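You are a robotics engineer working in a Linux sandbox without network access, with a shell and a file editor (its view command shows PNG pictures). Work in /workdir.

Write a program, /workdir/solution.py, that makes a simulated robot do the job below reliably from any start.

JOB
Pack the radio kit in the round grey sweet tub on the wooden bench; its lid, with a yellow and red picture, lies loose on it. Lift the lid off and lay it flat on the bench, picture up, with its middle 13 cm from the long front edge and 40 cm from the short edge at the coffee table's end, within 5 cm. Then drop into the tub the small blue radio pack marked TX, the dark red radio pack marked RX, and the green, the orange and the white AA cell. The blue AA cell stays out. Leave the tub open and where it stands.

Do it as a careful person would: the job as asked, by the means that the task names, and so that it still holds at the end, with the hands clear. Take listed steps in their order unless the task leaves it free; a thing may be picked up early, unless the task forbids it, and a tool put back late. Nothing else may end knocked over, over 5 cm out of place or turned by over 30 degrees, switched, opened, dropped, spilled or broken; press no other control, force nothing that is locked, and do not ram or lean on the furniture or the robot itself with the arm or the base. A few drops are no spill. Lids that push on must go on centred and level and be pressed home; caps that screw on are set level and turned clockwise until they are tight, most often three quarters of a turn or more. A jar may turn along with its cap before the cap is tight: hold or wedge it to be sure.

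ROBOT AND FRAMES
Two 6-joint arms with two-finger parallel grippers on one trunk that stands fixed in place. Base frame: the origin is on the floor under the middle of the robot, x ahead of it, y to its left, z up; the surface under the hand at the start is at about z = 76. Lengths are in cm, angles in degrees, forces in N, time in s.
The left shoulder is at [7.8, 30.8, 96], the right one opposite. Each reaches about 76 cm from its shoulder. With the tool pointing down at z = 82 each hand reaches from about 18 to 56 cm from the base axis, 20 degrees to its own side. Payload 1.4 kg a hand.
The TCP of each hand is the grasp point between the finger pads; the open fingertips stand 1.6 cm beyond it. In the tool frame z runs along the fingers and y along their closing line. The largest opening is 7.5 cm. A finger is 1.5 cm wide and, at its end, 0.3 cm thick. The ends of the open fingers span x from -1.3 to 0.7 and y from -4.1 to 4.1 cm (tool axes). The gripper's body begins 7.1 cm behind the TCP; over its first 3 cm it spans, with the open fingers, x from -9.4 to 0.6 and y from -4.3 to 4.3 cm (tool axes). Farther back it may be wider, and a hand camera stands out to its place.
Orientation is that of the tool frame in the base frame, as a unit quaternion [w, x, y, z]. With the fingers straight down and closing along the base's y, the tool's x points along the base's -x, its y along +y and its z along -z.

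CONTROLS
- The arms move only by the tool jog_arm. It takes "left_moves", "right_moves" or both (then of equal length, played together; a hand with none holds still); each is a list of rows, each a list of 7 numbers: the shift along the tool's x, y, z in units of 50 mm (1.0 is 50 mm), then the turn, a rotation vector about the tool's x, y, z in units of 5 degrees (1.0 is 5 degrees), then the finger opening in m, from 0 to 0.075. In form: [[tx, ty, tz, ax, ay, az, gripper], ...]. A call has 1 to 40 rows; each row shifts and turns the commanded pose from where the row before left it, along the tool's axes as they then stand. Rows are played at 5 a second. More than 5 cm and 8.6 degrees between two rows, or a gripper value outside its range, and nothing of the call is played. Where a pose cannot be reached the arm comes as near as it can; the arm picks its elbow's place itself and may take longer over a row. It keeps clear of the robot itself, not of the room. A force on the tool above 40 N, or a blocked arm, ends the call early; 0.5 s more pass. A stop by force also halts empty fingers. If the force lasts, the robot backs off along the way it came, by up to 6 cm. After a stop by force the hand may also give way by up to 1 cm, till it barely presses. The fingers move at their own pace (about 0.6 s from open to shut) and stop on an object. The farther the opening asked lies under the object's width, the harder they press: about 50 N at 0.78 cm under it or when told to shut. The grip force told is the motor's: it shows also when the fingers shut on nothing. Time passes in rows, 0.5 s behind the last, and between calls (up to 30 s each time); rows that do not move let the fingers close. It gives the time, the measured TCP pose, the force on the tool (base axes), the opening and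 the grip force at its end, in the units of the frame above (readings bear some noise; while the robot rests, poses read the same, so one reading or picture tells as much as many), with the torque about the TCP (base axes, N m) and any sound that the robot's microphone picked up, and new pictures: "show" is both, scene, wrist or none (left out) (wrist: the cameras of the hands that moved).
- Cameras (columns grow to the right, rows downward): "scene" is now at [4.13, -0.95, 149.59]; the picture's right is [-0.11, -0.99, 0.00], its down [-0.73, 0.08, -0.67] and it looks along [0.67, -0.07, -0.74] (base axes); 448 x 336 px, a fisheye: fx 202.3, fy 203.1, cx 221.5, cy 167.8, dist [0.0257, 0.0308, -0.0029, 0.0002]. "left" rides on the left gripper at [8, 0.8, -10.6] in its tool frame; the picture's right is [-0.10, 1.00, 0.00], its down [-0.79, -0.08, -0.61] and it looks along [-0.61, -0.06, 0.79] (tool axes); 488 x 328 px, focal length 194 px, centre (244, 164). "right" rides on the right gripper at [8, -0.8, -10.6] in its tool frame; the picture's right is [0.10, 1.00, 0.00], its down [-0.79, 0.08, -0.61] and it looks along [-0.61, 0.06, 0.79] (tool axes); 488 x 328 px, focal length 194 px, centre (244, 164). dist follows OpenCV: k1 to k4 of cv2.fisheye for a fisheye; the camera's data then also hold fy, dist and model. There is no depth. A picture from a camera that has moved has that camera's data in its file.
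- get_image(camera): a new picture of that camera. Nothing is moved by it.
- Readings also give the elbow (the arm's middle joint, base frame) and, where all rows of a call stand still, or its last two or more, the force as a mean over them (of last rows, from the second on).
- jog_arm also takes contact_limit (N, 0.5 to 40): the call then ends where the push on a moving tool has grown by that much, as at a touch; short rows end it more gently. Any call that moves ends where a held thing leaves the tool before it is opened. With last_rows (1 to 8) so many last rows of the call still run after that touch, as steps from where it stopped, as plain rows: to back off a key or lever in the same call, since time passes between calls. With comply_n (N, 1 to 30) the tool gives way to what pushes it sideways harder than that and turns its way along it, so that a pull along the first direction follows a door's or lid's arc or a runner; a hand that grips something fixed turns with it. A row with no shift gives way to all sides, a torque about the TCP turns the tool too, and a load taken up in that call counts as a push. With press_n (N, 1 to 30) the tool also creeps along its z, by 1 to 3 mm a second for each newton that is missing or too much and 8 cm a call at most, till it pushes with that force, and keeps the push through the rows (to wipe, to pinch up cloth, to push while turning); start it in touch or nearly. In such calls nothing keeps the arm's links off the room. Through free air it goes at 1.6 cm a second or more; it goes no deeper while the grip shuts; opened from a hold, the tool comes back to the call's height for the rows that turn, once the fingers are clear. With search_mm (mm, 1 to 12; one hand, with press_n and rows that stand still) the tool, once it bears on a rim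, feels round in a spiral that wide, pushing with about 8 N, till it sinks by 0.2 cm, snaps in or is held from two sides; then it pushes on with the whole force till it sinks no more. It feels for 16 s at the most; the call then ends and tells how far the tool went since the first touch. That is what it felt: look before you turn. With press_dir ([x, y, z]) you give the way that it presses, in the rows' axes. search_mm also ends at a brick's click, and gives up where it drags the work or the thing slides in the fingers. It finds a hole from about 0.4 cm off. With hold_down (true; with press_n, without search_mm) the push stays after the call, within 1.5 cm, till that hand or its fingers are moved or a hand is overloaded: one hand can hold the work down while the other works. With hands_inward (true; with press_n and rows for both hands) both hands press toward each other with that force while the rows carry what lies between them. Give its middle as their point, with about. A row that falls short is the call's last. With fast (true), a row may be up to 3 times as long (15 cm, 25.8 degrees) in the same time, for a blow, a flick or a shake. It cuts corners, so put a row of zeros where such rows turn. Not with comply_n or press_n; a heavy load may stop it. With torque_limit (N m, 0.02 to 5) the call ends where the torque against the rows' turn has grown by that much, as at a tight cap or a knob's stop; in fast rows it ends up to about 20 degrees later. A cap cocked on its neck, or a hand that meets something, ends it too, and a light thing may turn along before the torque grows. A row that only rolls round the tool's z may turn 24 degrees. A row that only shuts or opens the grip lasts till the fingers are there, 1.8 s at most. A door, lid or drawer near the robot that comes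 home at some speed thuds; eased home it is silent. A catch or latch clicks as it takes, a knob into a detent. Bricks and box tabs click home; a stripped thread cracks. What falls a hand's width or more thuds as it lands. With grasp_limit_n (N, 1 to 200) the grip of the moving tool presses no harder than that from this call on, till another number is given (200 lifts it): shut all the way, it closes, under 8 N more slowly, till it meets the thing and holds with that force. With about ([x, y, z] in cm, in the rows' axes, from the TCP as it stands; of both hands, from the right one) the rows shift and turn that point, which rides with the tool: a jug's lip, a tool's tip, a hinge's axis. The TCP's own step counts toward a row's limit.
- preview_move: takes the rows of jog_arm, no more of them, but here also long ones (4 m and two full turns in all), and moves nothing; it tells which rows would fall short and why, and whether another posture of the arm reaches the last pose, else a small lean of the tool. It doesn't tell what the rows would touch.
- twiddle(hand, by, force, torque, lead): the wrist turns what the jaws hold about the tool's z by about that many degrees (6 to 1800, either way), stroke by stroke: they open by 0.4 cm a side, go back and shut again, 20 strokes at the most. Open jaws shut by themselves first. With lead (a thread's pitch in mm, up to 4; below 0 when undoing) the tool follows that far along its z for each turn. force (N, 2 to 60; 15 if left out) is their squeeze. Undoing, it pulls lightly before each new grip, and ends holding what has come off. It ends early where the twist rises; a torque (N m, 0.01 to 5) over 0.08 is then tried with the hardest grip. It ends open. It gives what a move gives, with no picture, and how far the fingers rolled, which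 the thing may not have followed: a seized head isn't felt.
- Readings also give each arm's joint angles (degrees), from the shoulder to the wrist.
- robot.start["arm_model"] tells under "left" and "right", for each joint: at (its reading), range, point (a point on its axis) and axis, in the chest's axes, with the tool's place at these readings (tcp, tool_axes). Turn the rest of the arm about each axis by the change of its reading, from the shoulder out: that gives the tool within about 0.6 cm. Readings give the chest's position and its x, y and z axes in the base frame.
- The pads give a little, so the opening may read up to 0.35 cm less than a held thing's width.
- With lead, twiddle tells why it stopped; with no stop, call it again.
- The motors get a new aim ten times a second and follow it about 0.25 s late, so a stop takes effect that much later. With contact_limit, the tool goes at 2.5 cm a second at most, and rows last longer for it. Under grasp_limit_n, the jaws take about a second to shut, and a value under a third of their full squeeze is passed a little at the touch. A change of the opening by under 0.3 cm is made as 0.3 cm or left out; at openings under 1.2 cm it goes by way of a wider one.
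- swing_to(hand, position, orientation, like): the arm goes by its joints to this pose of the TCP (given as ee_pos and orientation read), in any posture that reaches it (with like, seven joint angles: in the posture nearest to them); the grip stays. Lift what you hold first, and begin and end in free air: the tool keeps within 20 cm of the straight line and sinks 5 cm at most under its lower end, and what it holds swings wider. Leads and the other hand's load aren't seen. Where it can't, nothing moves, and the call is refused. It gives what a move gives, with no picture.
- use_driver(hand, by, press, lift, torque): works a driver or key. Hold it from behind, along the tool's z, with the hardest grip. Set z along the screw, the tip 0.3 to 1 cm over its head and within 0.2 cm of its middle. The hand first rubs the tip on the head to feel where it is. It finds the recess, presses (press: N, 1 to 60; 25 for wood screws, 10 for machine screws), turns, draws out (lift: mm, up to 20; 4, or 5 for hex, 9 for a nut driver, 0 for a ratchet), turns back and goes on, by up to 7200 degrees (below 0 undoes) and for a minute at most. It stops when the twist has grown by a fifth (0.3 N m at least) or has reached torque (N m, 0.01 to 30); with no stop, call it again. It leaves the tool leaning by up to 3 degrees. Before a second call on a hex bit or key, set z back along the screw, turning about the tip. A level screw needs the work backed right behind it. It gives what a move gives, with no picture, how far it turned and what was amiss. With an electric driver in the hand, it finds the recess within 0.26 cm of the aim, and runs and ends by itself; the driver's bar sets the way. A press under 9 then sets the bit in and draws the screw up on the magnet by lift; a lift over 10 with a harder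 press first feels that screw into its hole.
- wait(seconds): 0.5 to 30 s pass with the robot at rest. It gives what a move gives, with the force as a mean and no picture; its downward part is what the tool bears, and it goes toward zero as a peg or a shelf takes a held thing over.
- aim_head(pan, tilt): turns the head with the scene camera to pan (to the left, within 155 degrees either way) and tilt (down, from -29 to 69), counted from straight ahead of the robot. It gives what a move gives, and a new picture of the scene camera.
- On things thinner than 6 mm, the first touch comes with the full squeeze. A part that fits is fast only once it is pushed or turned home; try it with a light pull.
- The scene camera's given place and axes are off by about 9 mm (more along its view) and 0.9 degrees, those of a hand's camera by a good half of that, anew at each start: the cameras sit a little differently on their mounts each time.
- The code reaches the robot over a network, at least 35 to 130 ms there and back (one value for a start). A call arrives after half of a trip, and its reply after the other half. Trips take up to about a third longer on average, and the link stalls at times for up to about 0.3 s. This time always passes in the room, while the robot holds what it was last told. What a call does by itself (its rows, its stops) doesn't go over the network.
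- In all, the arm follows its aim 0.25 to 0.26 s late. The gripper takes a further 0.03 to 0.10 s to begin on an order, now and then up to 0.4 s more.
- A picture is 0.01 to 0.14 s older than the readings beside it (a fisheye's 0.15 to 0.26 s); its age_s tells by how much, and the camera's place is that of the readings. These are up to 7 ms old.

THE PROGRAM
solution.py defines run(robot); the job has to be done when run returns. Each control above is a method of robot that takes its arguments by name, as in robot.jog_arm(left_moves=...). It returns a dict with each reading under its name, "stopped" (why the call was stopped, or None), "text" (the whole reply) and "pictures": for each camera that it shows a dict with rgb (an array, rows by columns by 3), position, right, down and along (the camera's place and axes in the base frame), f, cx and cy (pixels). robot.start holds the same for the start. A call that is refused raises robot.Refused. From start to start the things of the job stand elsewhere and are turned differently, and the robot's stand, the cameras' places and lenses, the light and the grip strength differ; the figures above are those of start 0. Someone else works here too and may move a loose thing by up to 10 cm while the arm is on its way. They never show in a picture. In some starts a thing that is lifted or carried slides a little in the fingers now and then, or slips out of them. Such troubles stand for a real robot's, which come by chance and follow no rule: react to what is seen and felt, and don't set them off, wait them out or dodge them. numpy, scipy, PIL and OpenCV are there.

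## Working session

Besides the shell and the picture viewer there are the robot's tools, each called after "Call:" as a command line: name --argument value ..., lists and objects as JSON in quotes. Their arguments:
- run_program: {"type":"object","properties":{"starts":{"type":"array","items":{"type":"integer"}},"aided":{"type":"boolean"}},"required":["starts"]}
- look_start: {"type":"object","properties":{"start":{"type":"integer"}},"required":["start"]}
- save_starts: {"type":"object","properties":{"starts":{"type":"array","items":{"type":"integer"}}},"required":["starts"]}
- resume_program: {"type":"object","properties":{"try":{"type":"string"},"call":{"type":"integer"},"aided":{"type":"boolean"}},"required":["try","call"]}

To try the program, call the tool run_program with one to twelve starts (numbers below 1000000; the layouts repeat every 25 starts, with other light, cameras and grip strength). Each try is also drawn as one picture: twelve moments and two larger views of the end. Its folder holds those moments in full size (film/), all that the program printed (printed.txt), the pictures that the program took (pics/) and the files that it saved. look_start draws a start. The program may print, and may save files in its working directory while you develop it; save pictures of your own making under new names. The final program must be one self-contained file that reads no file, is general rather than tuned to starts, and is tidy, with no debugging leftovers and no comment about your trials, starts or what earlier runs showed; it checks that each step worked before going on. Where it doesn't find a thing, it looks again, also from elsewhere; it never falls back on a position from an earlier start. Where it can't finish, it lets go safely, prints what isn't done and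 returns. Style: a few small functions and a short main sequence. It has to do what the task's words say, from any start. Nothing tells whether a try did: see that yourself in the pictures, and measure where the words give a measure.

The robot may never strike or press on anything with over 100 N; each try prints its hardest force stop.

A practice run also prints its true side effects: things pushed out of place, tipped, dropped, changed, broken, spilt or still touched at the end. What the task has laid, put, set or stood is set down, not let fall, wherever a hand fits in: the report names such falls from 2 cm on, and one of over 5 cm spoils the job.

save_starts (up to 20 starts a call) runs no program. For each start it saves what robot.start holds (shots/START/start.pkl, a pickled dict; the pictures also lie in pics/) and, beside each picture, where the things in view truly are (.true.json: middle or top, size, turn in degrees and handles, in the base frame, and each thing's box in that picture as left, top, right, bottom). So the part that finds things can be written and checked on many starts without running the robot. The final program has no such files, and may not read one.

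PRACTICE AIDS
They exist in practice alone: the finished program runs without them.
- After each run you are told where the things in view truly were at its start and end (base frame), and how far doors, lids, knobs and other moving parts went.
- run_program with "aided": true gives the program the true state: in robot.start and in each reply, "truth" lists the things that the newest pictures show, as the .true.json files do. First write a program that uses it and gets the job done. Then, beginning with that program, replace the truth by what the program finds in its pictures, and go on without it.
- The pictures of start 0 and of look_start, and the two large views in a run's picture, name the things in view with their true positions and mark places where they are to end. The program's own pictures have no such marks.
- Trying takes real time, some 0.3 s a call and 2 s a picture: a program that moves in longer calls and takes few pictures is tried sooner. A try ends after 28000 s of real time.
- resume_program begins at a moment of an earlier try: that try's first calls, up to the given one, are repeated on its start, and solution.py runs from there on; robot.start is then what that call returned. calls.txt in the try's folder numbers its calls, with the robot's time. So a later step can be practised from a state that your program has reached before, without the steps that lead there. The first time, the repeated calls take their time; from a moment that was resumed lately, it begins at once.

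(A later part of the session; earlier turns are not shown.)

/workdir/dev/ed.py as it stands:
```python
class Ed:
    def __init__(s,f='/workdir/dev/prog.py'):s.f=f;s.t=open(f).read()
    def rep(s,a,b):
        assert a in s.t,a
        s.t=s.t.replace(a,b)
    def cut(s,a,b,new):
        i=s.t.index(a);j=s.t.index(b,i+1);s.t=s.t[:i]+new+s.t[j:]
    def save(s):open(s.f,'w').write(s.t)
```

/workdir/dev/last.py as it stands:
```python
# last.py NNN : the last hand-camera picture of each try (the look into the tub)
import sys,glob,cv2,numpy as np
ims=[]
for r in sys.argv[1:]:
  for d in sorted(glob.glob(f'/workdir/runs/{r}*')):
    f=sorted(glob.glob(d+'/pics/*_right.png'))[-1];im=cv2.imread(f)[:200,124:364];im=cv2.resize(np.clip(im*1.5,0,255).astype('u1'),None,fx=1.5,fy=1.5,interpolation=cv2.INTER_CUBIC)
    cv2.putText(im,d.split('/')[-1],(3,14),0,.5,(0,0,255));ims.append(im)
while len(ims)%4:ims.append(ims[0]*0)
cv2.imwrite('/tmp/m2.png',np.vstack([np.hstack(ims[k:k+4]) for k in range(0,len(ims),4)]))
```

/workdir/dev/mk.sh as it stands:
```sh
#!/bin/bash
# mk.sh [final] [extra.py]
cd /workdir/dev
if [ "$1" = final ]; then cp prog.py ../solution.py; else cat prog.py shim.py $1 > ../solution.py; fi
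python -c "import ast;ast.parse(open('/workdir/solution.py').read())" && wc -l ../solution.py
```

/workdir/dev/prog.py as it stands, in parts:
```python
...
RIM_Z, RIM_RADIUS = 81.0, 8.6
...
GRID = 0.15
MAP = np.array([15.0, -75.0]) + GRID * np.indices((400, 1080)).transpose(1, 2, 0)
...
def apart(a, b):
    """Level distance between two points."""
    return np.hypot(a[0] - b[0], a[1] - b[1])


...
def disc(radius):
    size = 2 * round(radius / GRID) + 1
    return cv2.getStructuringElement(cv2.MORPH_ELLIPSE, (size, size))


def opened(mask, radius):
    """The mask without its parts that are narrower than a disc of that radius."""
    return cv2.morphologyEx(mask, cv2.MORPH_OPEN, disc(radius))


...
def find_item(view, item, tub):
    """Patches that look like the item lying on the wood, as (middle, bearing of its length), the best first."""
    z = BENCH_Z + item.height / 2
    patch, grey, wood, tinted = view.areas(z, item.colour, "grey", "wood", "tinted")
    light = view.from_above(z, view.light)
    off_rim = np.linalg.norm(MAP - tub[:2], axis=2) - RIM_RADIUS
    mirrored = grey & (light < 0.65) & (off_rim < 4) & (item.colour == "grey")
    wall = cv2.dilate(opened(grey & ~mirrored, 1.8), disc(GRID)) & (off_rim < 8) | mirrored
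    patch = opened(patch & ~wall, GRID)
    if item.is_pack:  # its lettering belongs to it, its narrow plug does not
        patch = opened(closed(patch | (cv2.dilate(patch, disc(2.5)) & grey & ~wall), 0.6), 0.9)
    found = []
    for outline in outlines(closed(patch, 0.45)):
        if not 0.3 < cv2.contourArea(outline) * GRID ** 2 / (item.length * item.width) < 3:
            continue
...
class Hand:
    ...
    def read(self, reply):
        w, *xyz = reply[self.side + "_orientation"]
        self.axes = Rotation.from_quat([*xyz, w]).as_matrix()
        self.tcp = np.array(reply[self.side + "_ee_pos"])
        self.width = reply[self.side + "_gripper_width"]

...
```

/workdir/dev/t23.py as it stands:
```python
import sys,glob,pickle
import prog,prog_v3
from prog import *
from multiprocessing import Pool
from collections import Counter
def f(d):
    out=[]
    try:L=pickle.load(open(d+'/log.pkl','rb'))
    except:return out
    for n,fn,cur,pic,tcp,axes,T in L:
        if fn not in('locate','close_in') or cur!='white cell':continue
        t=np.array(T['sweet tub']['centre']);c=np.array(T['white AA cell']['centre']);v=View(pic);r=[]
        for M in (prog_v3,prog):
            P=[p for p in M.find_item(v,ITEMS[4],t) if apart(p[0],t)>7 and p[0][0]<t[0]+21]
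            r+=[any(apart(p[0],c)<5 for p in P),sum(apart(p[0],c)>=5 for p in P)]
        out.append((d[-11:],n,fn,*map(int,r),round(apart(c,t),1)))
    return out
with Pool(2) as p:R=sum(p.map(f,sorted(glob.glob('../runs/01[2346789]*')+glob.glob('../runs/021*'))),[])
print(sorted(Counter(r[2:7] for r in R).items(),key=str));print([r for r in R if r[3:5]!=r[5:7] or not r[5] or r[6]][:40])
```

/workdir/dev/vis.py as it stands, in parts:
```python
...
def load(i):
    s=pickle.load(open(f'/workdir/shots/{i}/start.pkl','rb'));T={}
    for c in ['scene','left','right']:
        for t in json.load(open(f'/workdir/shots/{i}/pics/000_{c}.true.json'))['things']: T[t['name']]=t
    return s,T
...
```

```bash
cd /workdir/dev; python - <<'EOF'
from ed import Ed
e=Ed()
e.rep('''grey & (light < 0.65) & (off_rim < 4)''','''grey & (light < 0.66 * cv2.dilate(light * grey, disc(2.5))) & (off_rim < 4)''')
e.save()
s=open('t23.py').read()
s=s.replace("round(apart(c,t),1))","round(float(apart(c,t)),1),[np.round(p[0]-t)[:2].tolist() for p in P if apart(p[0],c)>=5])").replace("or not r[5] or r[6]]","or r[6]]")
open('t23.py','w').write(s)
EOF
time python t23.py
```

```text
[(('close_in', 0, 0, 0, 0), 3), (('close_in', 1, 0, 1, 0), 171), (('close_in', 1, 1, 1, 0), 3), (('close_in', 1, 1, 1, 1), 11), (('close_in', 1, 3, 1, 3), 1), (('locate', 0, 0, 0, 0), 7), (('locate', 0, 0, 0, 1), 1), (('locate', 0, 0, 1, 0), 5), (('locate', 1, 0, 1, 0), 46), (('locate', 1, 0, 1, 1), 1), (('locate', 1, 1, 1, 0), 10), (('locate', 1, 1, 1, 1), 6), (('locate', 1, 1, 1, 2), 1)]
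[('012_start31', 119, 'locate', 1, 1, 1, 1, 33.1, [[9.0, -4.0]]), ('012_start34', 125, 'locate', 1, 1, 1, 0, 25.7, []), ('012_start36', 120, 'locate', 1, 1, 1, 0, 35.2, []), ('013_start40', 123, 'locate', 1, 1, 1, 1, 31.8, [[8.0, -3.0]]), ('013_start42', 122, 'close_in', 1, 1, 1, 1, 35.7, [[18.0, -12.0]]), ('013_start44', 123, 'locate', 1, 1, 1, 0, 24.5, []), ('014_start50', 131, 'close_in', 1, 1, 1, 1, 33.4, [[8.0, -1.0]]), ('014_start51', 123, 'locate', 1, 1, 1, 0, 30.5, []), ('014_start52', 140, 'locate', 1, 1, 1, 0, 37.0, []), ('014_start52', 142, 'close_in', 1, 1, 1, 0, 37.0, []), ('014_start56', 121, 'locate', 1, 1, 1, 1, 34.0, [[8.0, -4.0]]), ('014_start58', 140, 'close_in', 1, 1, 1, 1, 38.4, [[12.0, -58.0]]), ('014_start59', 119, 'locate', 1, 1, 1, 1, 27.2, [[7.0, -5.0]]), ('014_start59', 121, 'close_in', 1, 1, 1, 1, 27.2, [[-22.0, -44.0]]), ('014_start59', 123, 'close_in', 1, 1, 1, 1, 27.2, [[-21.0, -41.0]]), ('014_start59', 125, 'close_in', 1, 1, 1, 1, 27.2, [[-21.0, -37.0]]), ('014_start60', 123, 'locate', 0, 0, 0, 1, 35.5, [[8.0, -1.0]]), ('014_start60', 133, 'close_in', 1, 3, 1, 3, 35.5, [[3.0, -42.0], [-10.0, -60.0], [-8.0, -64.0]]), ('017_start31', 183, 'locate', 1, 1, 1, 1, 33.4, [[10.0, -3.0]]), ('017_start33', 198, 'locate', 1, 1, 1, 0, 39.1, []), ('017_start33', 219, 'close_in', 1, 1, 1, 1, 38.5, [[10.0, -58.0]]), ('017_start34', 144, 'locate', 1, 1, 1, 1, 28.8, [[6.0, -6.0]]), ('018_start37', 287, 'close_in', 1, 1, 1, 0, 11.4, []), ('018_start37', 289, 'close_in', 1, 1, 1, 1, 11.4, [[2.0, 16.0]]), ('019_start61', 150, 'locate', 1, 1, 1, 0, 35.1, []), ('019_start63', 170, 'close_in', 1, 1, 1, 1, 32.2, [[20.0, -27.0]]), ('019_start64', 136, 'locate', 1, 1, 1, 2, 33.8, [[9.0, -1.0], [9.0, 14.0]]), ('019_start65', 125, 'locate', 1, 1, 1, 0, 31.9, []), ('021_start75',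 231, 'close_in', 1, 1, 1, 1, 33.7, [[2.0, -49.0]]), ('021_start75', 267, 'close_in', 1, 1, 1, 0, 13.7, []), ('021_start76', 209, 'close_in', 1, 1, 1, 1, 30.3, [[13.0, -64.0]]), ('021_start76', 243, 'locate', 0, 0, 1, 0, 8.8, []), ('021_start76', 247, 'locate', 0, 0, 1, 0, 8.8, []), ('021_start76', 251, 'locate', 0, 0, 1, 0, 8.8, []), ('021_start76', 253, 'locate', 0, 0, 1, 0, 8.8, []), ('021_start76', 255, 'locate', 0, 0, 1, 0, 8.8, []), ('021_start77', 258, 'locate', 1, 1, 1, 0, 39.4, []), ('021_start77', 271, 'locate', 1, 0, 1, 1, 32.6, [[11.0, -0.0]]), ('021_start78', 260, 'locate', 1, 1, 1, 0, 22.8, [])]
real	0m48.588s
user	1m8.385s
sys	0m12.278s
```

```bash
cd /workdir/dev; python - <<'EOF'
from ed import Ed
e=Ed()
e.cut('''    off_rim = np.linalg''','''    patch = opened(patch & ~wall''','''    off_rim = np.linalg.norm(MAP - tub[:2], axis=2) - RIM_RADIUS
    wall = np.zeros_like(grey)
    if item.colour == "grey":  # its dimmer mirror image belongs to the tub's wall
        wall |= grey & (light < 0.66 * cv2.dilate(light * grey, disc(2.5))) & (off_rim < 4)
    wall |= cv2.dilate(opened(grey & ~wall, 1.8), disc(GRID)) & (off_rim < 8)
''')
e.save()
EOF
python t23.py | head -1; ./mk.sh inj_item.py
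```

```text
[(('close_in', 0, 0, 0, 0), 3), (('close_in', 1, 0, 1, 0), 171), (('close_in', 1, 1, 1, 0), 3), (('close_in', 1, 1, 1, 1), 11), (('close_in', 1, 3, 1, 3), 1), (('locate', 0, 0, 0, 0), 7), (('locate', 0, 0, 0, 1), 1), (('locate', 0, 0, 1, 0), 5), (('locate', 1, 0, 1, 0), 46), (('locate', 1, 0, 1, 1), 1), (('locate', 1, 1, 1, 0), 10), (('locate', 1, 1, 1, 1), 6), (('locate', 1, 1, 1, 2), 1)]
818 ../solution.py
```

Call:
run_program --starts '[75,76,79]' --aided true

```text
start 75: the program ran to its end; ended at 524 s after 372 calls; force stops 0; side effects: sweet tub was pushed out of place; picture: runs/022_start75/film.png
truly, at the start (base frame, cm): sweet tub lid middle [40.7, 4.0, 81.3], turned -90.0 degrees; green AA cell middle [32.1, -17.9, 76.7], turned 62.0 degrees; sweet tub middle [43.0, 5.0, 78.5], turned -90.0 degrees; orange AA cell middle [44.5, -24.5, 76.7], turned -150.0 degrees; white AA cell middle [32.5, -26.4, 76.7], turned 111.0 degrees; radio receiver middle [43.5, -12.0, 77.3], turned -90.0 degrees; radio transmitter middle [31.5, -12.0, 77.3], turned -90.0 degrees; radio transmitter power button middle [28.4, -12.0, 78.7], slid to -0.0 (shut 0.0, open 0.2); copy button middle [57.4, -17.1, 79.9], slid to -0.0 (shut 0.0, open 0.2); backup drive power switch middle [59.6, -14.2, 80.0], turned to -12.0 degrees (shut -12.0, open 12.0); cable test button middle [58.6, 42.0, 80.5], slid to -0.0 (shut 0.0, open 0.2); card backup drive middle [59.5, -17.5, 77.8], turned -101.0 degrees; red memory card middle [61.3, -17.9, 79.5], turned -101.0 degrees; erase button middle [59.4, -7.3, 80.5], slid to -0.0 (shut 0.0, open 0.2); cell test button middle [62.0, -31.4, 78.5], slid to -0.0 (shut 0.0, open 0.2); cable tester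 power switch middle [59.9, 53.1, 80.6], turned to -12.0 degrees (shut -12.0, open 12.0)
truly, at the end (base frame, cm): sweet tub lid middle [40.3, 29.6, 76.2], turned -89.0 degrees; test bench top [63.5, -5.0, 76.0], turned -90.0 degrees; sweet tub middle [44.7, 9.8, 78.5], turned -81.0 degrees; radio receiver middle [43.3, 7.8, 78.0], turned 26.0 degrees; radio transmitter middle [41.0, 11.1, 77.8], turned 148.0 degrees; blue AA cell middle [58.0, -45.8, 76.7], turned -55.0 degrees; clear adapter pack middle [61.5, -57.5, 76.8], turned -99.0 degrees; cell test button middle [62.0, -31.4, 78.5], slid to -0.0 (shut 0.0, open 0.2); sponge middle [61.5, -69.0, 77.6]; cell tester middle [63.5, -29.5, 77.6], turned -80.0 degrees
truly, parts that move: radio transmitter power button slides from 0 (shut) to 2 (open) mm: -0 at the start, -0 to -0 on the way, -0 at the end; copy button slides from 0 (shut) to 2 (open) mm: -0 at the start, -0 to -0 on the way, -0 at the end; backup drive power switch turns from -12 (shut) to 12 (open) degrees: -12 at the start, -12 to -12 on the way, -12 at the end; cable test button slides from 0 (shut) to 2 (open) mm: -0 at the start, -0 to -0 on the way, -0 at the end; erase button slides from 0 (shut) to 2 (open) mm: -0 at the start, -0 to -0 on the way, -0 at the end; cell test button slides from 0 (shut) to 2 (open) mm: -0 at the start, -0 to -0 on the way, -0 at the end; cable tester power switch turns from -12 (shut) to 12 (open) degrees: -12 at the start, -12 to -12 on the way, -12 at the end; stop button slides from 0 (shut) to 2 (open) mm: -0 at the start, -0 to -0 on the way, -0 at the end
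The kit is packed and the lid lies at its place.

start 76: the program ran to its end; ended at 384 s after 265 calls; force stops 0; side effects: sweet tub was pushed out of place; picture: runs/022_start76/film.png
truly, at the start (base frame, cm): sweet tub lid middle [40.7, 4.0, 81.3], turned -90.0 degrees; green AA cell middle [30.3, -16.4, 76.7], turned -76.0 degrees; sweet tub middle [43.0, 5.0, 78.5], turned -90.0 degrees; orange AA cell middle [52.8, -33.9, 76.7], turned -158.0 degrees; white AA cell middle [43.9, -24.9, 76.7], turned 34.0 degrees; radio receiver middle [43.5, -12.0, 77.3], turned -90.0 degrees; radio transmitter middle [31.5, -12.0, 77.3], turned -90.0 degrees; radio transmitter power button middle [28.4, -12.0, 78.7], slid to -0.0 (shut 0.0, open 0.2); copy button middle [57.4, -17.1, 79.9], slid to -0.0 (shut 0.0, open 0.2); backup drive power switch middle [59.6, -14.2, 80.0], turned to -12.0 degrees (shut -12.0, open 12.0); erase button middle [59.4, -7.3, 80.5], slid to -0.0 (shut 0.0, open 0.2); stop button middle [59.0, -4.7, 80.5], slid to -0.0 (shut 0.0, open 0.2); card backup drive middle [59.5, -17.5, 77.8], turned -101.0 degrees; record button middle [58.6, -2.1, 80.5], slid to -0.0 (shut 0.0, open 0.2); red memory card middle [61.3, -17.9, 79.5], turned -101.0 degrees; recorder power switch middle [58.3, 0.6, 80.6], turned to -12.0 degrees (shut -12.0, open 12.0)
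truly, at the end (base frame, cm): sweet tub lid middle [40.4, 32.0, 76.2], turned -91.0 degrees; test bench top [63.5, -5.0, 76.0], turned -90.0 degrees; green AA cell middle [49.0, 6.9, 77.1], turned -23.0 degrees; sweet tub middle [44.4, 10.7, 78.5], turned -64.0 degrees; orange AA cell middle [44.8, 5.5, 77.1], turned 149.0 degrees; white AA cell middle [47.2, 6.5, 77.1], turned -26.0 degrees; radio receiver middle [45.4, 11.6, 77.7], turned -40.0 degrees; radio transmitter middle [41.2, 11.4, 78.0], turned -161.0 degrees; blue AA cell middle [58.0, -45.8, 76.7], turned -55.0 degrees; clear adapter pack middle [61.5, -57.5, 76.8], turned -99.0 degrees; cell test button middle [62.0, -31.4, 78.5], slid to -0.0 (shut 0.0, open 0.2); sponge middle [61.5, -69.0, 77.6]; cell tester middle [63.5, -29.5, 77.6], turned -80.0 degrees
truly, parts that move: radio transmitter power button slides from 0 (shut) to 2 (open) mm: -0 at the start, -0 to -0 on the way, -0 at the end; copy button slides from 0 (shut) to 2 (open) mm: -0 at the start, -0 to -0 on the way, -0 at the end; backup drive power switch turns from -12 (shut) to 12 (open) degrees: -12 at the start, -12 to -12 on the way, -12 at the end; erase button slides from 0 (shut) to 2 (open) mm: -0 at the start, -0 to -0 on the way, -0 at the end; stop button slides from 0 (shut) to 2 (open) mm: -0 at the start, -0 to -0 on the way, -0 at the end; record button slides from 0 (shut) to 2 (open) mm: -0 at the start, -0 to -0 on the way, -0 at the end; recorder power switch turns from -12 (shut) to 12 (open) degrees: -12 at the start, -12 to -12 on the way, -12 at the end; cell test button slides from 0 (shut) to 2 (open) mm: -0 at the start, -0 to -0 on the way, -0 at the end
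The kit is packed and the lid lies at its place.

start 79: the program ran to its end; ended at 466 s after 313 calls; force stops 0; side effects: none; picture: runs/022_start79/film.png
truly, at the start (base frame, cm): sweet tub lid middle [45.7, 4.0, 81.3], turned -90.0 degrees; green AA cell middle [40.5, -31.6, 76.7], turned 40.0 degrees; sweet tub middle [48.0, 5.0, 78.5], turned -90.0 degrees; orange AA cell middle [40.0, -23.2, 76.7], turned 155.0 degrees; radio receiver middle [48.5, -12.0, 77.3], turned -90.0 degrees; radio transmitter middle [36.5, -12.0, 77.3], turned -90.0 degrees; copy button middle [62.4, -17.1, 79.9], slid to -0.0 (shut 0.0, open 0.2); backup drive power switch middle [64.6, -14.2, 80.0], turned to -12.0 degrees (shut -12.0, open 12.0); cable test button middle [63.6, 42.0, 80.5], slid to -0.0 (shut 0.0, open 0.2); card backup drive middle [64.5, -17.5, 77.8], turned -101.0 degrees; red memory card middle [66.3, -17.9, 79.5], turned -101.0 degrees; erase button middle [64.4, -7.3, 80.5], slid to -0.0 (shut 0.0, open 0.2); stop button middle [64.0, -4.7, 80.5], slid to -0.0 (shut 0.0, open 0.2); cell test button middle [67.0, -31.4, 78.5], slid to -0.0 (shut 0.0, open 0.2); tone generator power switch middle [63.4, 26.7, 80.4], turned to -12.0 degrees (shut -12.0, open 12.0); cable tester power switch middle [64.9, 53.1, 80.6], turned to -12.0 degrees (shut -12.0, open 12.0)
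truly, at the end (base frame, cm): sweet tub lid middle [45.5, 29.0, 76.2], turned -90.0 degrees; test bench top [68.5, -5.0, 76.0], turned -90.0 degrees; sweet tub middle [49.5, 9.2, 78.5], turned -69.0 degrees; radio receiver middle [48.3, 8.0, 77.7], turned 129.0 degrees; radio transmitter middle [46.2, 11.5, 77.7], turned -45.0 degrees; blue AA cell middle [63.0, -45.8, 76.7], turned -55.0 degrees; clear adapter pack middle [66.5, -57.5, 76.8], turned -99.0 degrees
truly, parts that move: copy button slides from 0 (shut) to 2 (open) mm: -0 at the start, -0 to -0 on the way, -0 at the end; backup drive power switch turns from -12 (shut) to 12 (open) degrees: -12 at the start, -12 to -12 on the way, -12 at the end; cable test button slides from 0 (shut) to 2 (open) mm: -0 at the start, -0 to -0 on the way, -0 at the end; erase button slides from 0 (shut) to 2 (open) mm: -0 at the start, -0 to -0 on the way, -0 at the end; stop button slides from 0 (shut) to 2 (open) mm: -0 at the start, -0 to -0 on the way, -0 at the end; cell test button slides from 0 (shut) to 2 (open) mm: -0 at the start, -0 to -0 on the way, -0 at the end; tone generator power switch turns from -12 (shut) to 12 (open) degrees: -12 at the start, -12 to -12 on the way, -12 at the end; cable tester power switch turns from -12 (shut) to 12 (open) degrees: -12 at the start, -12 to -12 on the way, -12 at the end
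The kit is packed and the lid lies at its place.
```

```bash
cd /workdir/dev; python audit.py 022 | grep -v lookouts; python last.py 022; awk '/===== green/{f=1} f' ../runs/022_start76/trace.txt | grep -E "fit_rim|grasp (True|False)|INJECT|=====" | cut -c1-120
```

```text
022_start75 lid [ 0.3 -0.4] z 76.2 t 0 | tub [1.7 4.8] 9.0 [(117, 'TX', 2.2), (298, 'or', 1.5), (362, 'wh', 1.0)] | r,z 3.9/77.8 2.4/78.0 6.1/77.1 3.9/77.1 5.3/77.9 | F (37, 'grasp', 74)
022_start76 lid [0.4 2. ] z 76.2 t 0 | tub [1.4 5.7] 26.0 [(33, '', 2.9), (254, 'wh', 3.0)] | r,z 3.3/78.0 1.3/77.7 6.0/77.1 5.2/77.1 5.0/77.1 | F (14, 'rise', 194)
022_start79 lid [ 0.5 -1. ] z 76.2 t 0 | tub [1.5 4.2] 21.0 [(33, '', 3.0), (83, 'TX', 1.4)] | r,z 4.0/77.7 1.7/77.7 6.4/77.1 2.8/77.1 4.7/77.1 | F (16, 'look', 285)
102 ===== green cell
114    !! INJECT drop at [ 35.52 -15.97  84.25]
115 grasp False | true [35.4, -16.0, 76.7] 15 t0
130 grasp True | true [40.1, -16.0, 86.9] 15 t2
130    !! INJECT drop at [40.52 -3.99 88.63]
132 fit_rim [43.57  8.31 81.36] | true [43.8, 7.8, 78.5] 18 t0
136 fit_rim [43.57  8.26 81.36] | true [43.8, 7.8, 78.5] 18 t0
150 grasp True | true [41.0, -5.6, 86.8] 30 t15
152 fit_rim [43.54  8.34 81.33] | true [43.8, 7.8, 78.5] 18 t0
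161 fit_rim [43.55  8.33 81.39] | true [43.8, 7.8, 78.5] 18 t0
161 ===== orange cell
173    !! INJECT drop at [ 53.14 -33.85  82.88]
175 grasp False | true [52.3, -33.9, 76.7] -71 t0
190 grasp True | true [52.7, -33.9, 86.8] -74 t0
190    !! INJECT drop at [40.77  5.45 89.  ]
192 fit_rim [43.55  8.33 81.36] | true [43.8, 7.8, 78.5] 18 t0
196 fit_rim [43.57  8.26 81.34] | true [43.8, 7.8, 78.5] 18 t0
196 ===== white cell
208    !! INJECT drop at [ 44.55 -25.31  84.58]
209 grasp False | true [43.3, -24.9, 76.7] -56 t0
224 grasp True | true [44.0, -24.7, 86.8] -55 t14
224    !! INJECT drop at [41.63 -1.66 88.75]
226 fit_rim [43.66  8.23 81.37] | true [43.8, 7.8, 78.5] 18 t0
231 fit_rim [43.56  8.2  81.33] | true [43.8, 7.8, 78.5] 18 t0
252 grasp True | true [42.1, -1.1, 86.8] 9 t158
254 fit_rim [44.2  11.17 81.35] | true [44.4, 10.7, 78.5] 26 t0
256 fit_rim [44.11 11.13 81.46] | true [44.4, 10.7, 78.5] 26 t0
263 fit_rim [44.15 11.17 81.45] | true [44.4, 10.7, 78.5] 26 t0
```

View /tmp/m2.png

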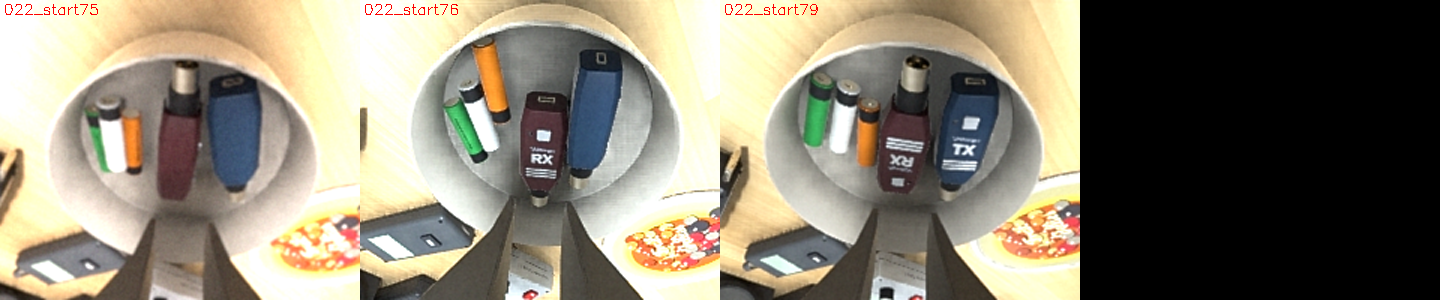

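```bash
cd /workdir; for r in 021_start76 022_start76 022_start79; do echo == $r; awk '$1>=4 && $1<=33' runs/$r/trace.txt | grep -v -E "withdraw|park|rise" | cut -c1-200; done; cat dev/watch.py
```

```text
== 021_start76
  4 overview corner [27.58 73.23] goal [39.87 33.01 76.  ] lid [40.2   4.65 81.5 ] tub None | true [40.7, 4.0, 81.3] 0 t0 | true [43.0, 5.0, 78.5] 0 t0
  5   mv sight_lid x1 [30.33 -6.29 94.66] err [ 0.03 -1.04  0.16] w 4.0 F [0.3, -0.4, 0.4]  
  6   mv sight_lid x1 [30.82 -4.3  91.83] err [0.17 0.6  0.33] w 4.0 F [-1.2, -1.4, 2.9]  
  7 fit_lid [40.03  4.35 81.88] | true [40.7, 4.0, 81.3] 0 t0
  8   mv sight_lid x1 [30.54 -5.28 88.71] err [ 0.05 -0.08 -0.17] w 4.0 F [-0.8, -1.7, 2.3]  
  9 fit_lid [40.03  4.4  81.87] | true [40.7, 4.0, 81.3] 0 t0
 11   mv lift_lid x2 [31.17 -4.46 83.08] err [-0.02 -0.02  0.01] w 4.0 F [-0.1, -0.7, 1.7]  
 13   mv lift_lid x2 [33.34 -2.21 81.85] err [ 0.03  0.11 -0.02] w 4.0 F [-0.9, 1.5, 1.7]  
 14   mv lift_lid x1 [34.56 -1.26 81.58] err [ 0.05 -0.14 -0.09] w 4.0 F [-1.9, -0.2, 1.1]  
 16   mv lift_lid x2 [34.6  -1.07 83.31] err [ 0.02 -0.02  0.04] w 2.11 F [1.5, 0.9, -2.3]  
 17   mv lift_lid x1 [34.84 -0.82 84.9 ] err [ 0.05  0.01 -0.17] w 1.49 F [1.8, 1.3, -3.0]  
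 18   mv lift_lid x1 [34.94 -0.59 87.72] err [-0.07  0.03  0.25] w 0.37 F [2.4, 2.2, -5.7]  held [1.  0.6 8.6] t21
 19   mv lift_lid x1 [34.9  -0.65 91.6 ] err [-0.11 -0.03 -0.27] w 0.37 F [1.5, 1.1, -3.9]  held [0.9 0.8 8.6] t20
 19 lift_lid True
 20   mv lay_lid x1 [34.64 27.84 92.43] err [-0.04  0.1   1.17] w 0.37 F [-2.8, -11.1, 1.8]  held [0.9 0.7 8.5] t22
 21   mv lay_lid x1 [34.59 27.44 86.65] err [-0.09 -0.3  -0.11] w 0.37 F [-1.2, -4.5, 1.8]  held [1.  0.7 8.6] t26
 22   mv lay_lid x1 [34.74 28.04 84.01] err [0.06 0.3  0.75] w 0.37 F [-0.9, -5.9, 2.0]  held [1.  0.7 8.5] t24
 23   mv lay_lid x1 [34.73 28.05 84.01] err [-0.01  0.01  0.  ] w 2.48 F [-1.0, -6.0, 2.5]  
 24   mv lay_lid x1 [34.09 27.31 79.18] err [-0.15  0.01 -0.05] w 3.47 F [-3.2, -7.1, 2.2]  
 26   mv lay_lid x2 [31.36 24.37 79.16] err [-0.05 -0.1  -0.37] w 3.47 F [2.2, 3.6, -2.5]  
 30 overview corner [27.69 73.11] goal [39.89 32.85 76.  ] lid [40.35 33.3  76.5 ] tub [42.45  6.3  81.  ] | true [40.3, 32.0, 76.2] 0 t0 | true [42.9, 5.5, 78.5] 1 t0
 31   mv __init__ x1 [ 29.48 -49.96  97.88] err [0.01 0.   0.01] w 0.0 F [-2.7, 2.4, -0.9]  
 32   mv look x1 [39.86  3.21 89.18] err [ 0.24 -0.27  0.18] w 0.0 F [-4.0, -4.3, -1.0]  
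 33 fit_rim [42.62  6.04 81.29] | true [42.9, 5.5, 78.5] 1 t0
 33 ===== TX pack
== 022_start76
  4 overview corner [27.58 73.19] goal [39.89 32.97 76.  ] lid [40.2   4.65 81.5 ] tub None | true [40.7, 4.0, 81.3] 0 t0 | true [43.0, 5.0, 78.5] 0 t0
  5   mv sight_lid x1 [30.35 -6.24 94.81] err [ 0.05 -0.99  0.31] w 4.0 F [0.0, -2.8, -0.9]  
  6   mv sight_lid x1 [30.74 -4.37 91.68] err [0.09 0.53 0.18] w 4.0 F [0.1, -0.3, 3.0]  
  7 fit_lid [40.01  4.41 81.82] | true [40.7, 4.0, 81.3] 0 t0
  8   mv sight_lid x1 [30.55 -5.18 88.62] err [ 0.08 -0.04 -0.2 ] w 4.0 F [1.3, -1.1, 4.8]  
  9 fit_lid [40.11  4.3  81.82] | true [40.7, 4.0, 81.3] 0 t0
 11   mv lift_lid x2 [31.28 -4.49 83.  ] err [ 0.01  0.05 -0.02] w 4.0 F [-0.5, -0.1, 0.1]  
 13   mv lift_lid x2 [33.43 -2.3  81.79] err [ 0.04  0.12 -0.03] w 4.0 F [-1.0, 1.2, 2.1]  
 14   mv lift_lid x1 [34.63 -1.3  81.64] err [ 0.03 -0.08  0.02] w 4.0 F [-2.3, -0.2, 2.2]  
 16   mv lift_lid x2 [34.73 -1.19 83.32] err [ 0.06 -0.04  0.1 ] w 2.11 F [1.2, 1.2, -3.4]  
 17   mv lift_lid x1 [34.96 -0.87 85.02] err [0.08 0.06 0.  ] w 1.49 F [1.7, 0.9, -3.1]  
 18   mv lift_lid x1 [34.94 -0.7  87.48] err [-0.15  0.02  0.06] w 0.37 F [1.7, 1.5, -4.6]  held [0.8 0.6 8.6] t21
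 19   mv lift_lid x1 [35.02 -0.76 91.71] err [-0.07 -0.04 -0.11] w 0.37 F [1.4, 1.3, -4.0]  held [0.6 0.7 8.6] t20
 19 lift_lid True
 20   mv lay_lid x1 [34.78 27.6  92.2 ] err [ 0.   -0.    0.98] w 0.37 F [-1.4, -6.5, 1.1]  held [0.8 0.8 8.6] t23
 21   mv lay_lid x1 [34.73 27.36 86.46] err [-0.05 -0.24 -0.26] w 0.37 F [-1.3, -4.6, 1.6]  held [0.8 0.8 8.5] t26
 22   mv lay_lid x1 [34.86 27.89 84.06] err [0.08 0.29 0.84] w 0.37 F [-0.9, -5.6, 1.9]  held [0.8 0.7 8.6] t25
 23   mv lay_lid x1 [34.8  27.96 83.87] err [-0.06  0.07 -0.19] w 2.48 F [-0.7, -2.8, 2.7]  
 24   mv lay_lid x1 [34.13 27.15 79.28] err [-0.21 -0.02  0.09] w 3.47 F [-0.8, -2.0, 1.6]  
 26   mv lay_lid x2 [31.49 24.21 79.18] err [-0.02 -0.13 -0.31] w 3.47 F [2.7, 5.8, -2.8]  
 30 overview corner [27.65 73.26] goal [39.88 33.02 76.  ] lid [40.5 33.3 76.5] tub [43.35  8.55 81.  ] | true [40.4, 32.0, 76.2] -1 t0 | true [43.8, 7.8, 78.5] 18 t0
 31   mv __init__ x1 [ 28.95 -50.04  98.04] err [0.02 0.   0.02] w 0.0 F [-2.9, 2.7, -2.2]  
 32   mv look x1 [40.56  5.29 89.12] err [-0.01 -0.39  0.12] w 0.0 F [-4.9, -5.5, -0.7]  
 33 fit_rim [43.51  8.32 81.32] | true [43.8, 7.8, 78.5] 18 t0
 33 ===== TX pack
== 022_start79
  4 overview corner [33.5  68.55] goal [46.5  28.55 76.  ] lid [47.4   3.45 81.5 ] tub None | true [45.7, 4.0, 81.3] 0 t0 | true [48.0, 5.0, 78.5] 0 t0
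  5   mv sight_lid x1 [37.53 -7.02 94.47] err [ 0.03 -0.57 -0.03] w 4.01 F [-2.4, -2.3, 0.0]  
  6   mv sight_lid x1 [38.23 -5.64 92.  ] err [0.38 0.46 0.5 ] w 4.01 F [0.4, -1.2, 1.5]  
  7 fit_lid [45.44  4.55 82.44] | true [45.7, 4.0, 81.3] 0 t0
  8   mv sight_lid x1 [35.71 -4.84 89.44] err [-0.19  0.15  0.  ] w 4.01 F [1.5, -0.1, 2.5]  
  9 fit_lid [45.39  4.61 82.43] | true [45.7, 4.0, 81.3] 0 t0
 11   mv lift_lid x2 [36.64 -4.26 83.66] err [ 0.08 -0.03  0.03] w 4.01 F [-0.7, -1.4, 1.9]  
 13   mv lift_lid x2 [38.74 -2.13 82.37] err [ 0.06 -0.02 -0.06] w 4.01 F [-1.4, -1.9, 2.0]  
 14   mv lift_lid x1 [39.85 -0.92 82.23] err [-0.03 -0.01  0.  ] w 4.01 F [-1.7, -1.2, 2.1]  
 16   mv lift_lid x2 [39.95 -0.92 83.76] err [ 0.   -0.08 -0.07] w 2.11 F [0.6, 1.0, -3.4]  
 17   mv lift_lid x1 [40.14 -0.61 85.59] err [-0.02  0.01 -0.04] w 1.49 F [1.7, 1.2, -2.8]  
 18   mv lift_lid x1 [40.37 -0.43 88.23] err [-0.   -0.02  0.2 ] w 0.38 F [1.0, 1.1, 0.0]  held [0.9 1.4 8.5] t22
 19   mv lift_lid x1 [40.31 -0.51 92.4 ] err [-0.06 -0.1  -0.03] w 0.38 F [1.4, 0.9, -0.2]  held [0.8 1.5 8.6] t21
 19 lift_lid True
 20   mv lay_lid x1 [39.38 24.57 92.45] err [-0.09 -0.12  0.8 ] w 0.38 F [-2.2, -5.2, 1.1]  held [1.1 1.8 8.9] t24
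 21   mv lay_lid x1 [39.44 24.62 87.08] err [-0.03 -0.07 -0.07] w 0.38 F [-2.3, -6.2, 1.1]  held [1.3 1.8 8.9] t27
 22   mv lay_lid x1 [39.69 25.43 84.96] err [0.22 0.74 1.31] w 0.38 F [-4.0, -8.2, 5.1]  held [1.4 1.6 8.8] t25
 23   mv lay_lid x1 [39.7  25.43 84.95] err [ 0.01  0.   -0.01] w 2.47 F [-0.8, -2.8, 2.2]  
 24   mv lay_lid x1 [38.9  24.38 79.94] err [-0.14  0.13  0.32] w 3.48 F [-5.4, -12.2, 5.0]  
 26   mv lay_lid x2 [36.29 21.37 79.88] err [ 0.08 -0.05 -0.04] w 3.46 F [1.7, 1.8, 0.4]  
 30 overview corner [33.5 68.7] goal [46.5 28.7 76. ] lid [47.25 28.2  76.5 ] tub [50.7  7.2 81. ] | true [45.5, 29.0, 76.2] 0 t0 | true [49.0, 7.8, 78.5] 18 t0
 31   mv __init__ x1 [ 29.57 -49.89  98.07] err [ 0.01 -0.05 -0.04] w 0.0 F [-3.0, 2.9, -2.1]  
 32   mv look x1 [47.2   4.39 89.33] err [-0.43 -0.25  0.33] w 0.0 F [-0.8, -0.1, 0.2]  
 33 fit_rim [48.83  8.53 81.64] | true [49.0, 7.8, 78.5] 18 t0
 33 ===== TX pack
_mv2 = Hand.move
def _move2(s, *a, **k):
    n = _sys._getframe(1).f_code.co_name
    ok = _mv(s, *a, **k); r = s.robot.last; F = r[s.side + '_ft_force']; x = ''
    if n in _WATCH:
        s.robot.get_image(camera='right' if n == 'lift_lid' else s.side); x = _tr('sweet tub lid') + _tr('sweet tub')
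    _p('  mv', n, s.tcp, 'w', s.width, 'F', F, '' if ok else 'FAIL', x); return ok
Hand.move = _move2
_WATCH = ['lift_lid', 'slide_lid']
```

```bash
cd /workdir/dev; cat > nudge.py <<'EOF'
import sys,glob,re,numpy as np
out=[]
for p in sys.argv[1:]:
 for d in sorted(glob.glob(f'/workdir/runs/{p}*')):
    try:tr=open(d+'/trace.txt').read()
    except:continue
    o=re.findall(r'overview.*\| true (\[[^\]]*\]) (-?\d+) t\d+\n',tr)
    if len(o)<2 or 'INJECT' in tr[:tr.index('overview',tr.index('overview')+9)]:continue
    a,b=np.array(eval(o[0][0])),np.array(eval(o[1][0]));h=re.search(r'held (\[.*?\]) t(\d+)',tr)
    out.append((round(float(np.linalg.norm(b-a)),1),(b-a)[:2].round(1).tolist(),int(o[1][1])-int(o[0][1]),d[-11:],h and h[1]))
for o in sorted(out)[::-1][:22]:print(*o)
print(len(out),np.percentile([o[0] for o in out],[25,50,75,90]))
EOF
python nudge.py 012 013 014 017 018 019 021 022; python - <<'EOF'
import pickle
S=pickle.load(open('/workdir/dev/tubviews2.pkl','rb'));print(S[0]['T']['sweet tub lid'])
EOF
python - <<'EOF'
import glob
print(sorted(glob.glob('/workdir/runs/022_start79/film/*')))
EOF
```

```text
3.0 [1.0, 2.8] 18 022_start79 [0.9 1.4 8.5]
2.9 [0.8, 2.8] 18 022_start76 [0.8 0.6 8.6]
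1.7 [0.8, 1.5] 10 014_start56 None
1.5 [0.8, 1.3] 12 017_start31 None
1.4 [0.7, 1.2] 12 014_start59 None
1.0 [-0.1, 1.0] 6 014_start54 None
0.8 [-0.3, 0.7] 2 019_start65 [0.9 1.1 8.6]
0.8 [-0.3, 0.7] 0 013_start44 None
0.7 [0.5, 0.5] 6 012_start31 None
0.7 [0.3, 0.6] 1 013_start40 None
0.7 [-0.1, 0.7] 1 012_start35 None
0.7 [-0.2, 0.7] -1 018_start35 [1.7 2.4 8.9]
0.7 [-0.3, 0.6] 1 019_start68 [ 0.  -0.4  7.7]
0.6 [0.2, 0.6] 3 012_start29 None
0.6 [0.0, 0.6] 2 014_start51 None
0.6 [-0.1, 0.6] 2 021_start75 [0.8 1.3 8.8]
0.6 [-0.2, 0.6] 1 014_start43 None
0.6 [-0.3, 0.5] -3 014_start60 None
0.5 [0.2, 0.5] 3 017_start34 None
0.5 [0.0, 0.5] -2 013_start41 None
0.5 [-0.1, 0.5] 1 021_start76 [1.  0.6 8.6]
0.5 [-0.3, 0.4] 0 019_start67 [0.4 0.1 8.2]
51 [0.2  0.4  0.65 1.  ]
{'name': 'sweet tub lid', 'centre': [40.6, 30.1, 76.2], 'size': [18.4, 18.4, 0.5], 'yaw': -88.0, 'tilt': 0, 'foot_top_z': [76.0, 76.5]}
['/workdir/runs/022_start79/film/00_0s.png', '/workdir/runs/022_start79/film/01_17s.png', '/workdir/runs/022_start79/film/02_40s.png', '/workdir/runs/022_start79/film/03_66s.png', '/workdir/runs/022_start79/film/04_94s.png', '/workdir/runs/022_start79/film/05_120s.png', '/workdir/runs/022_start79/film/06_164s.png', '/workdir/runs/022_start79/film/07_205s.png', '/workdir/runs/022_start79/film/08_257s.png', '/workdir/runs/022_start79/film/09_322s.png', '/workdir/runs/022_start79/film/10_400s.png', '/workdir/runs/022_start79/film/11_466s.png']
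```

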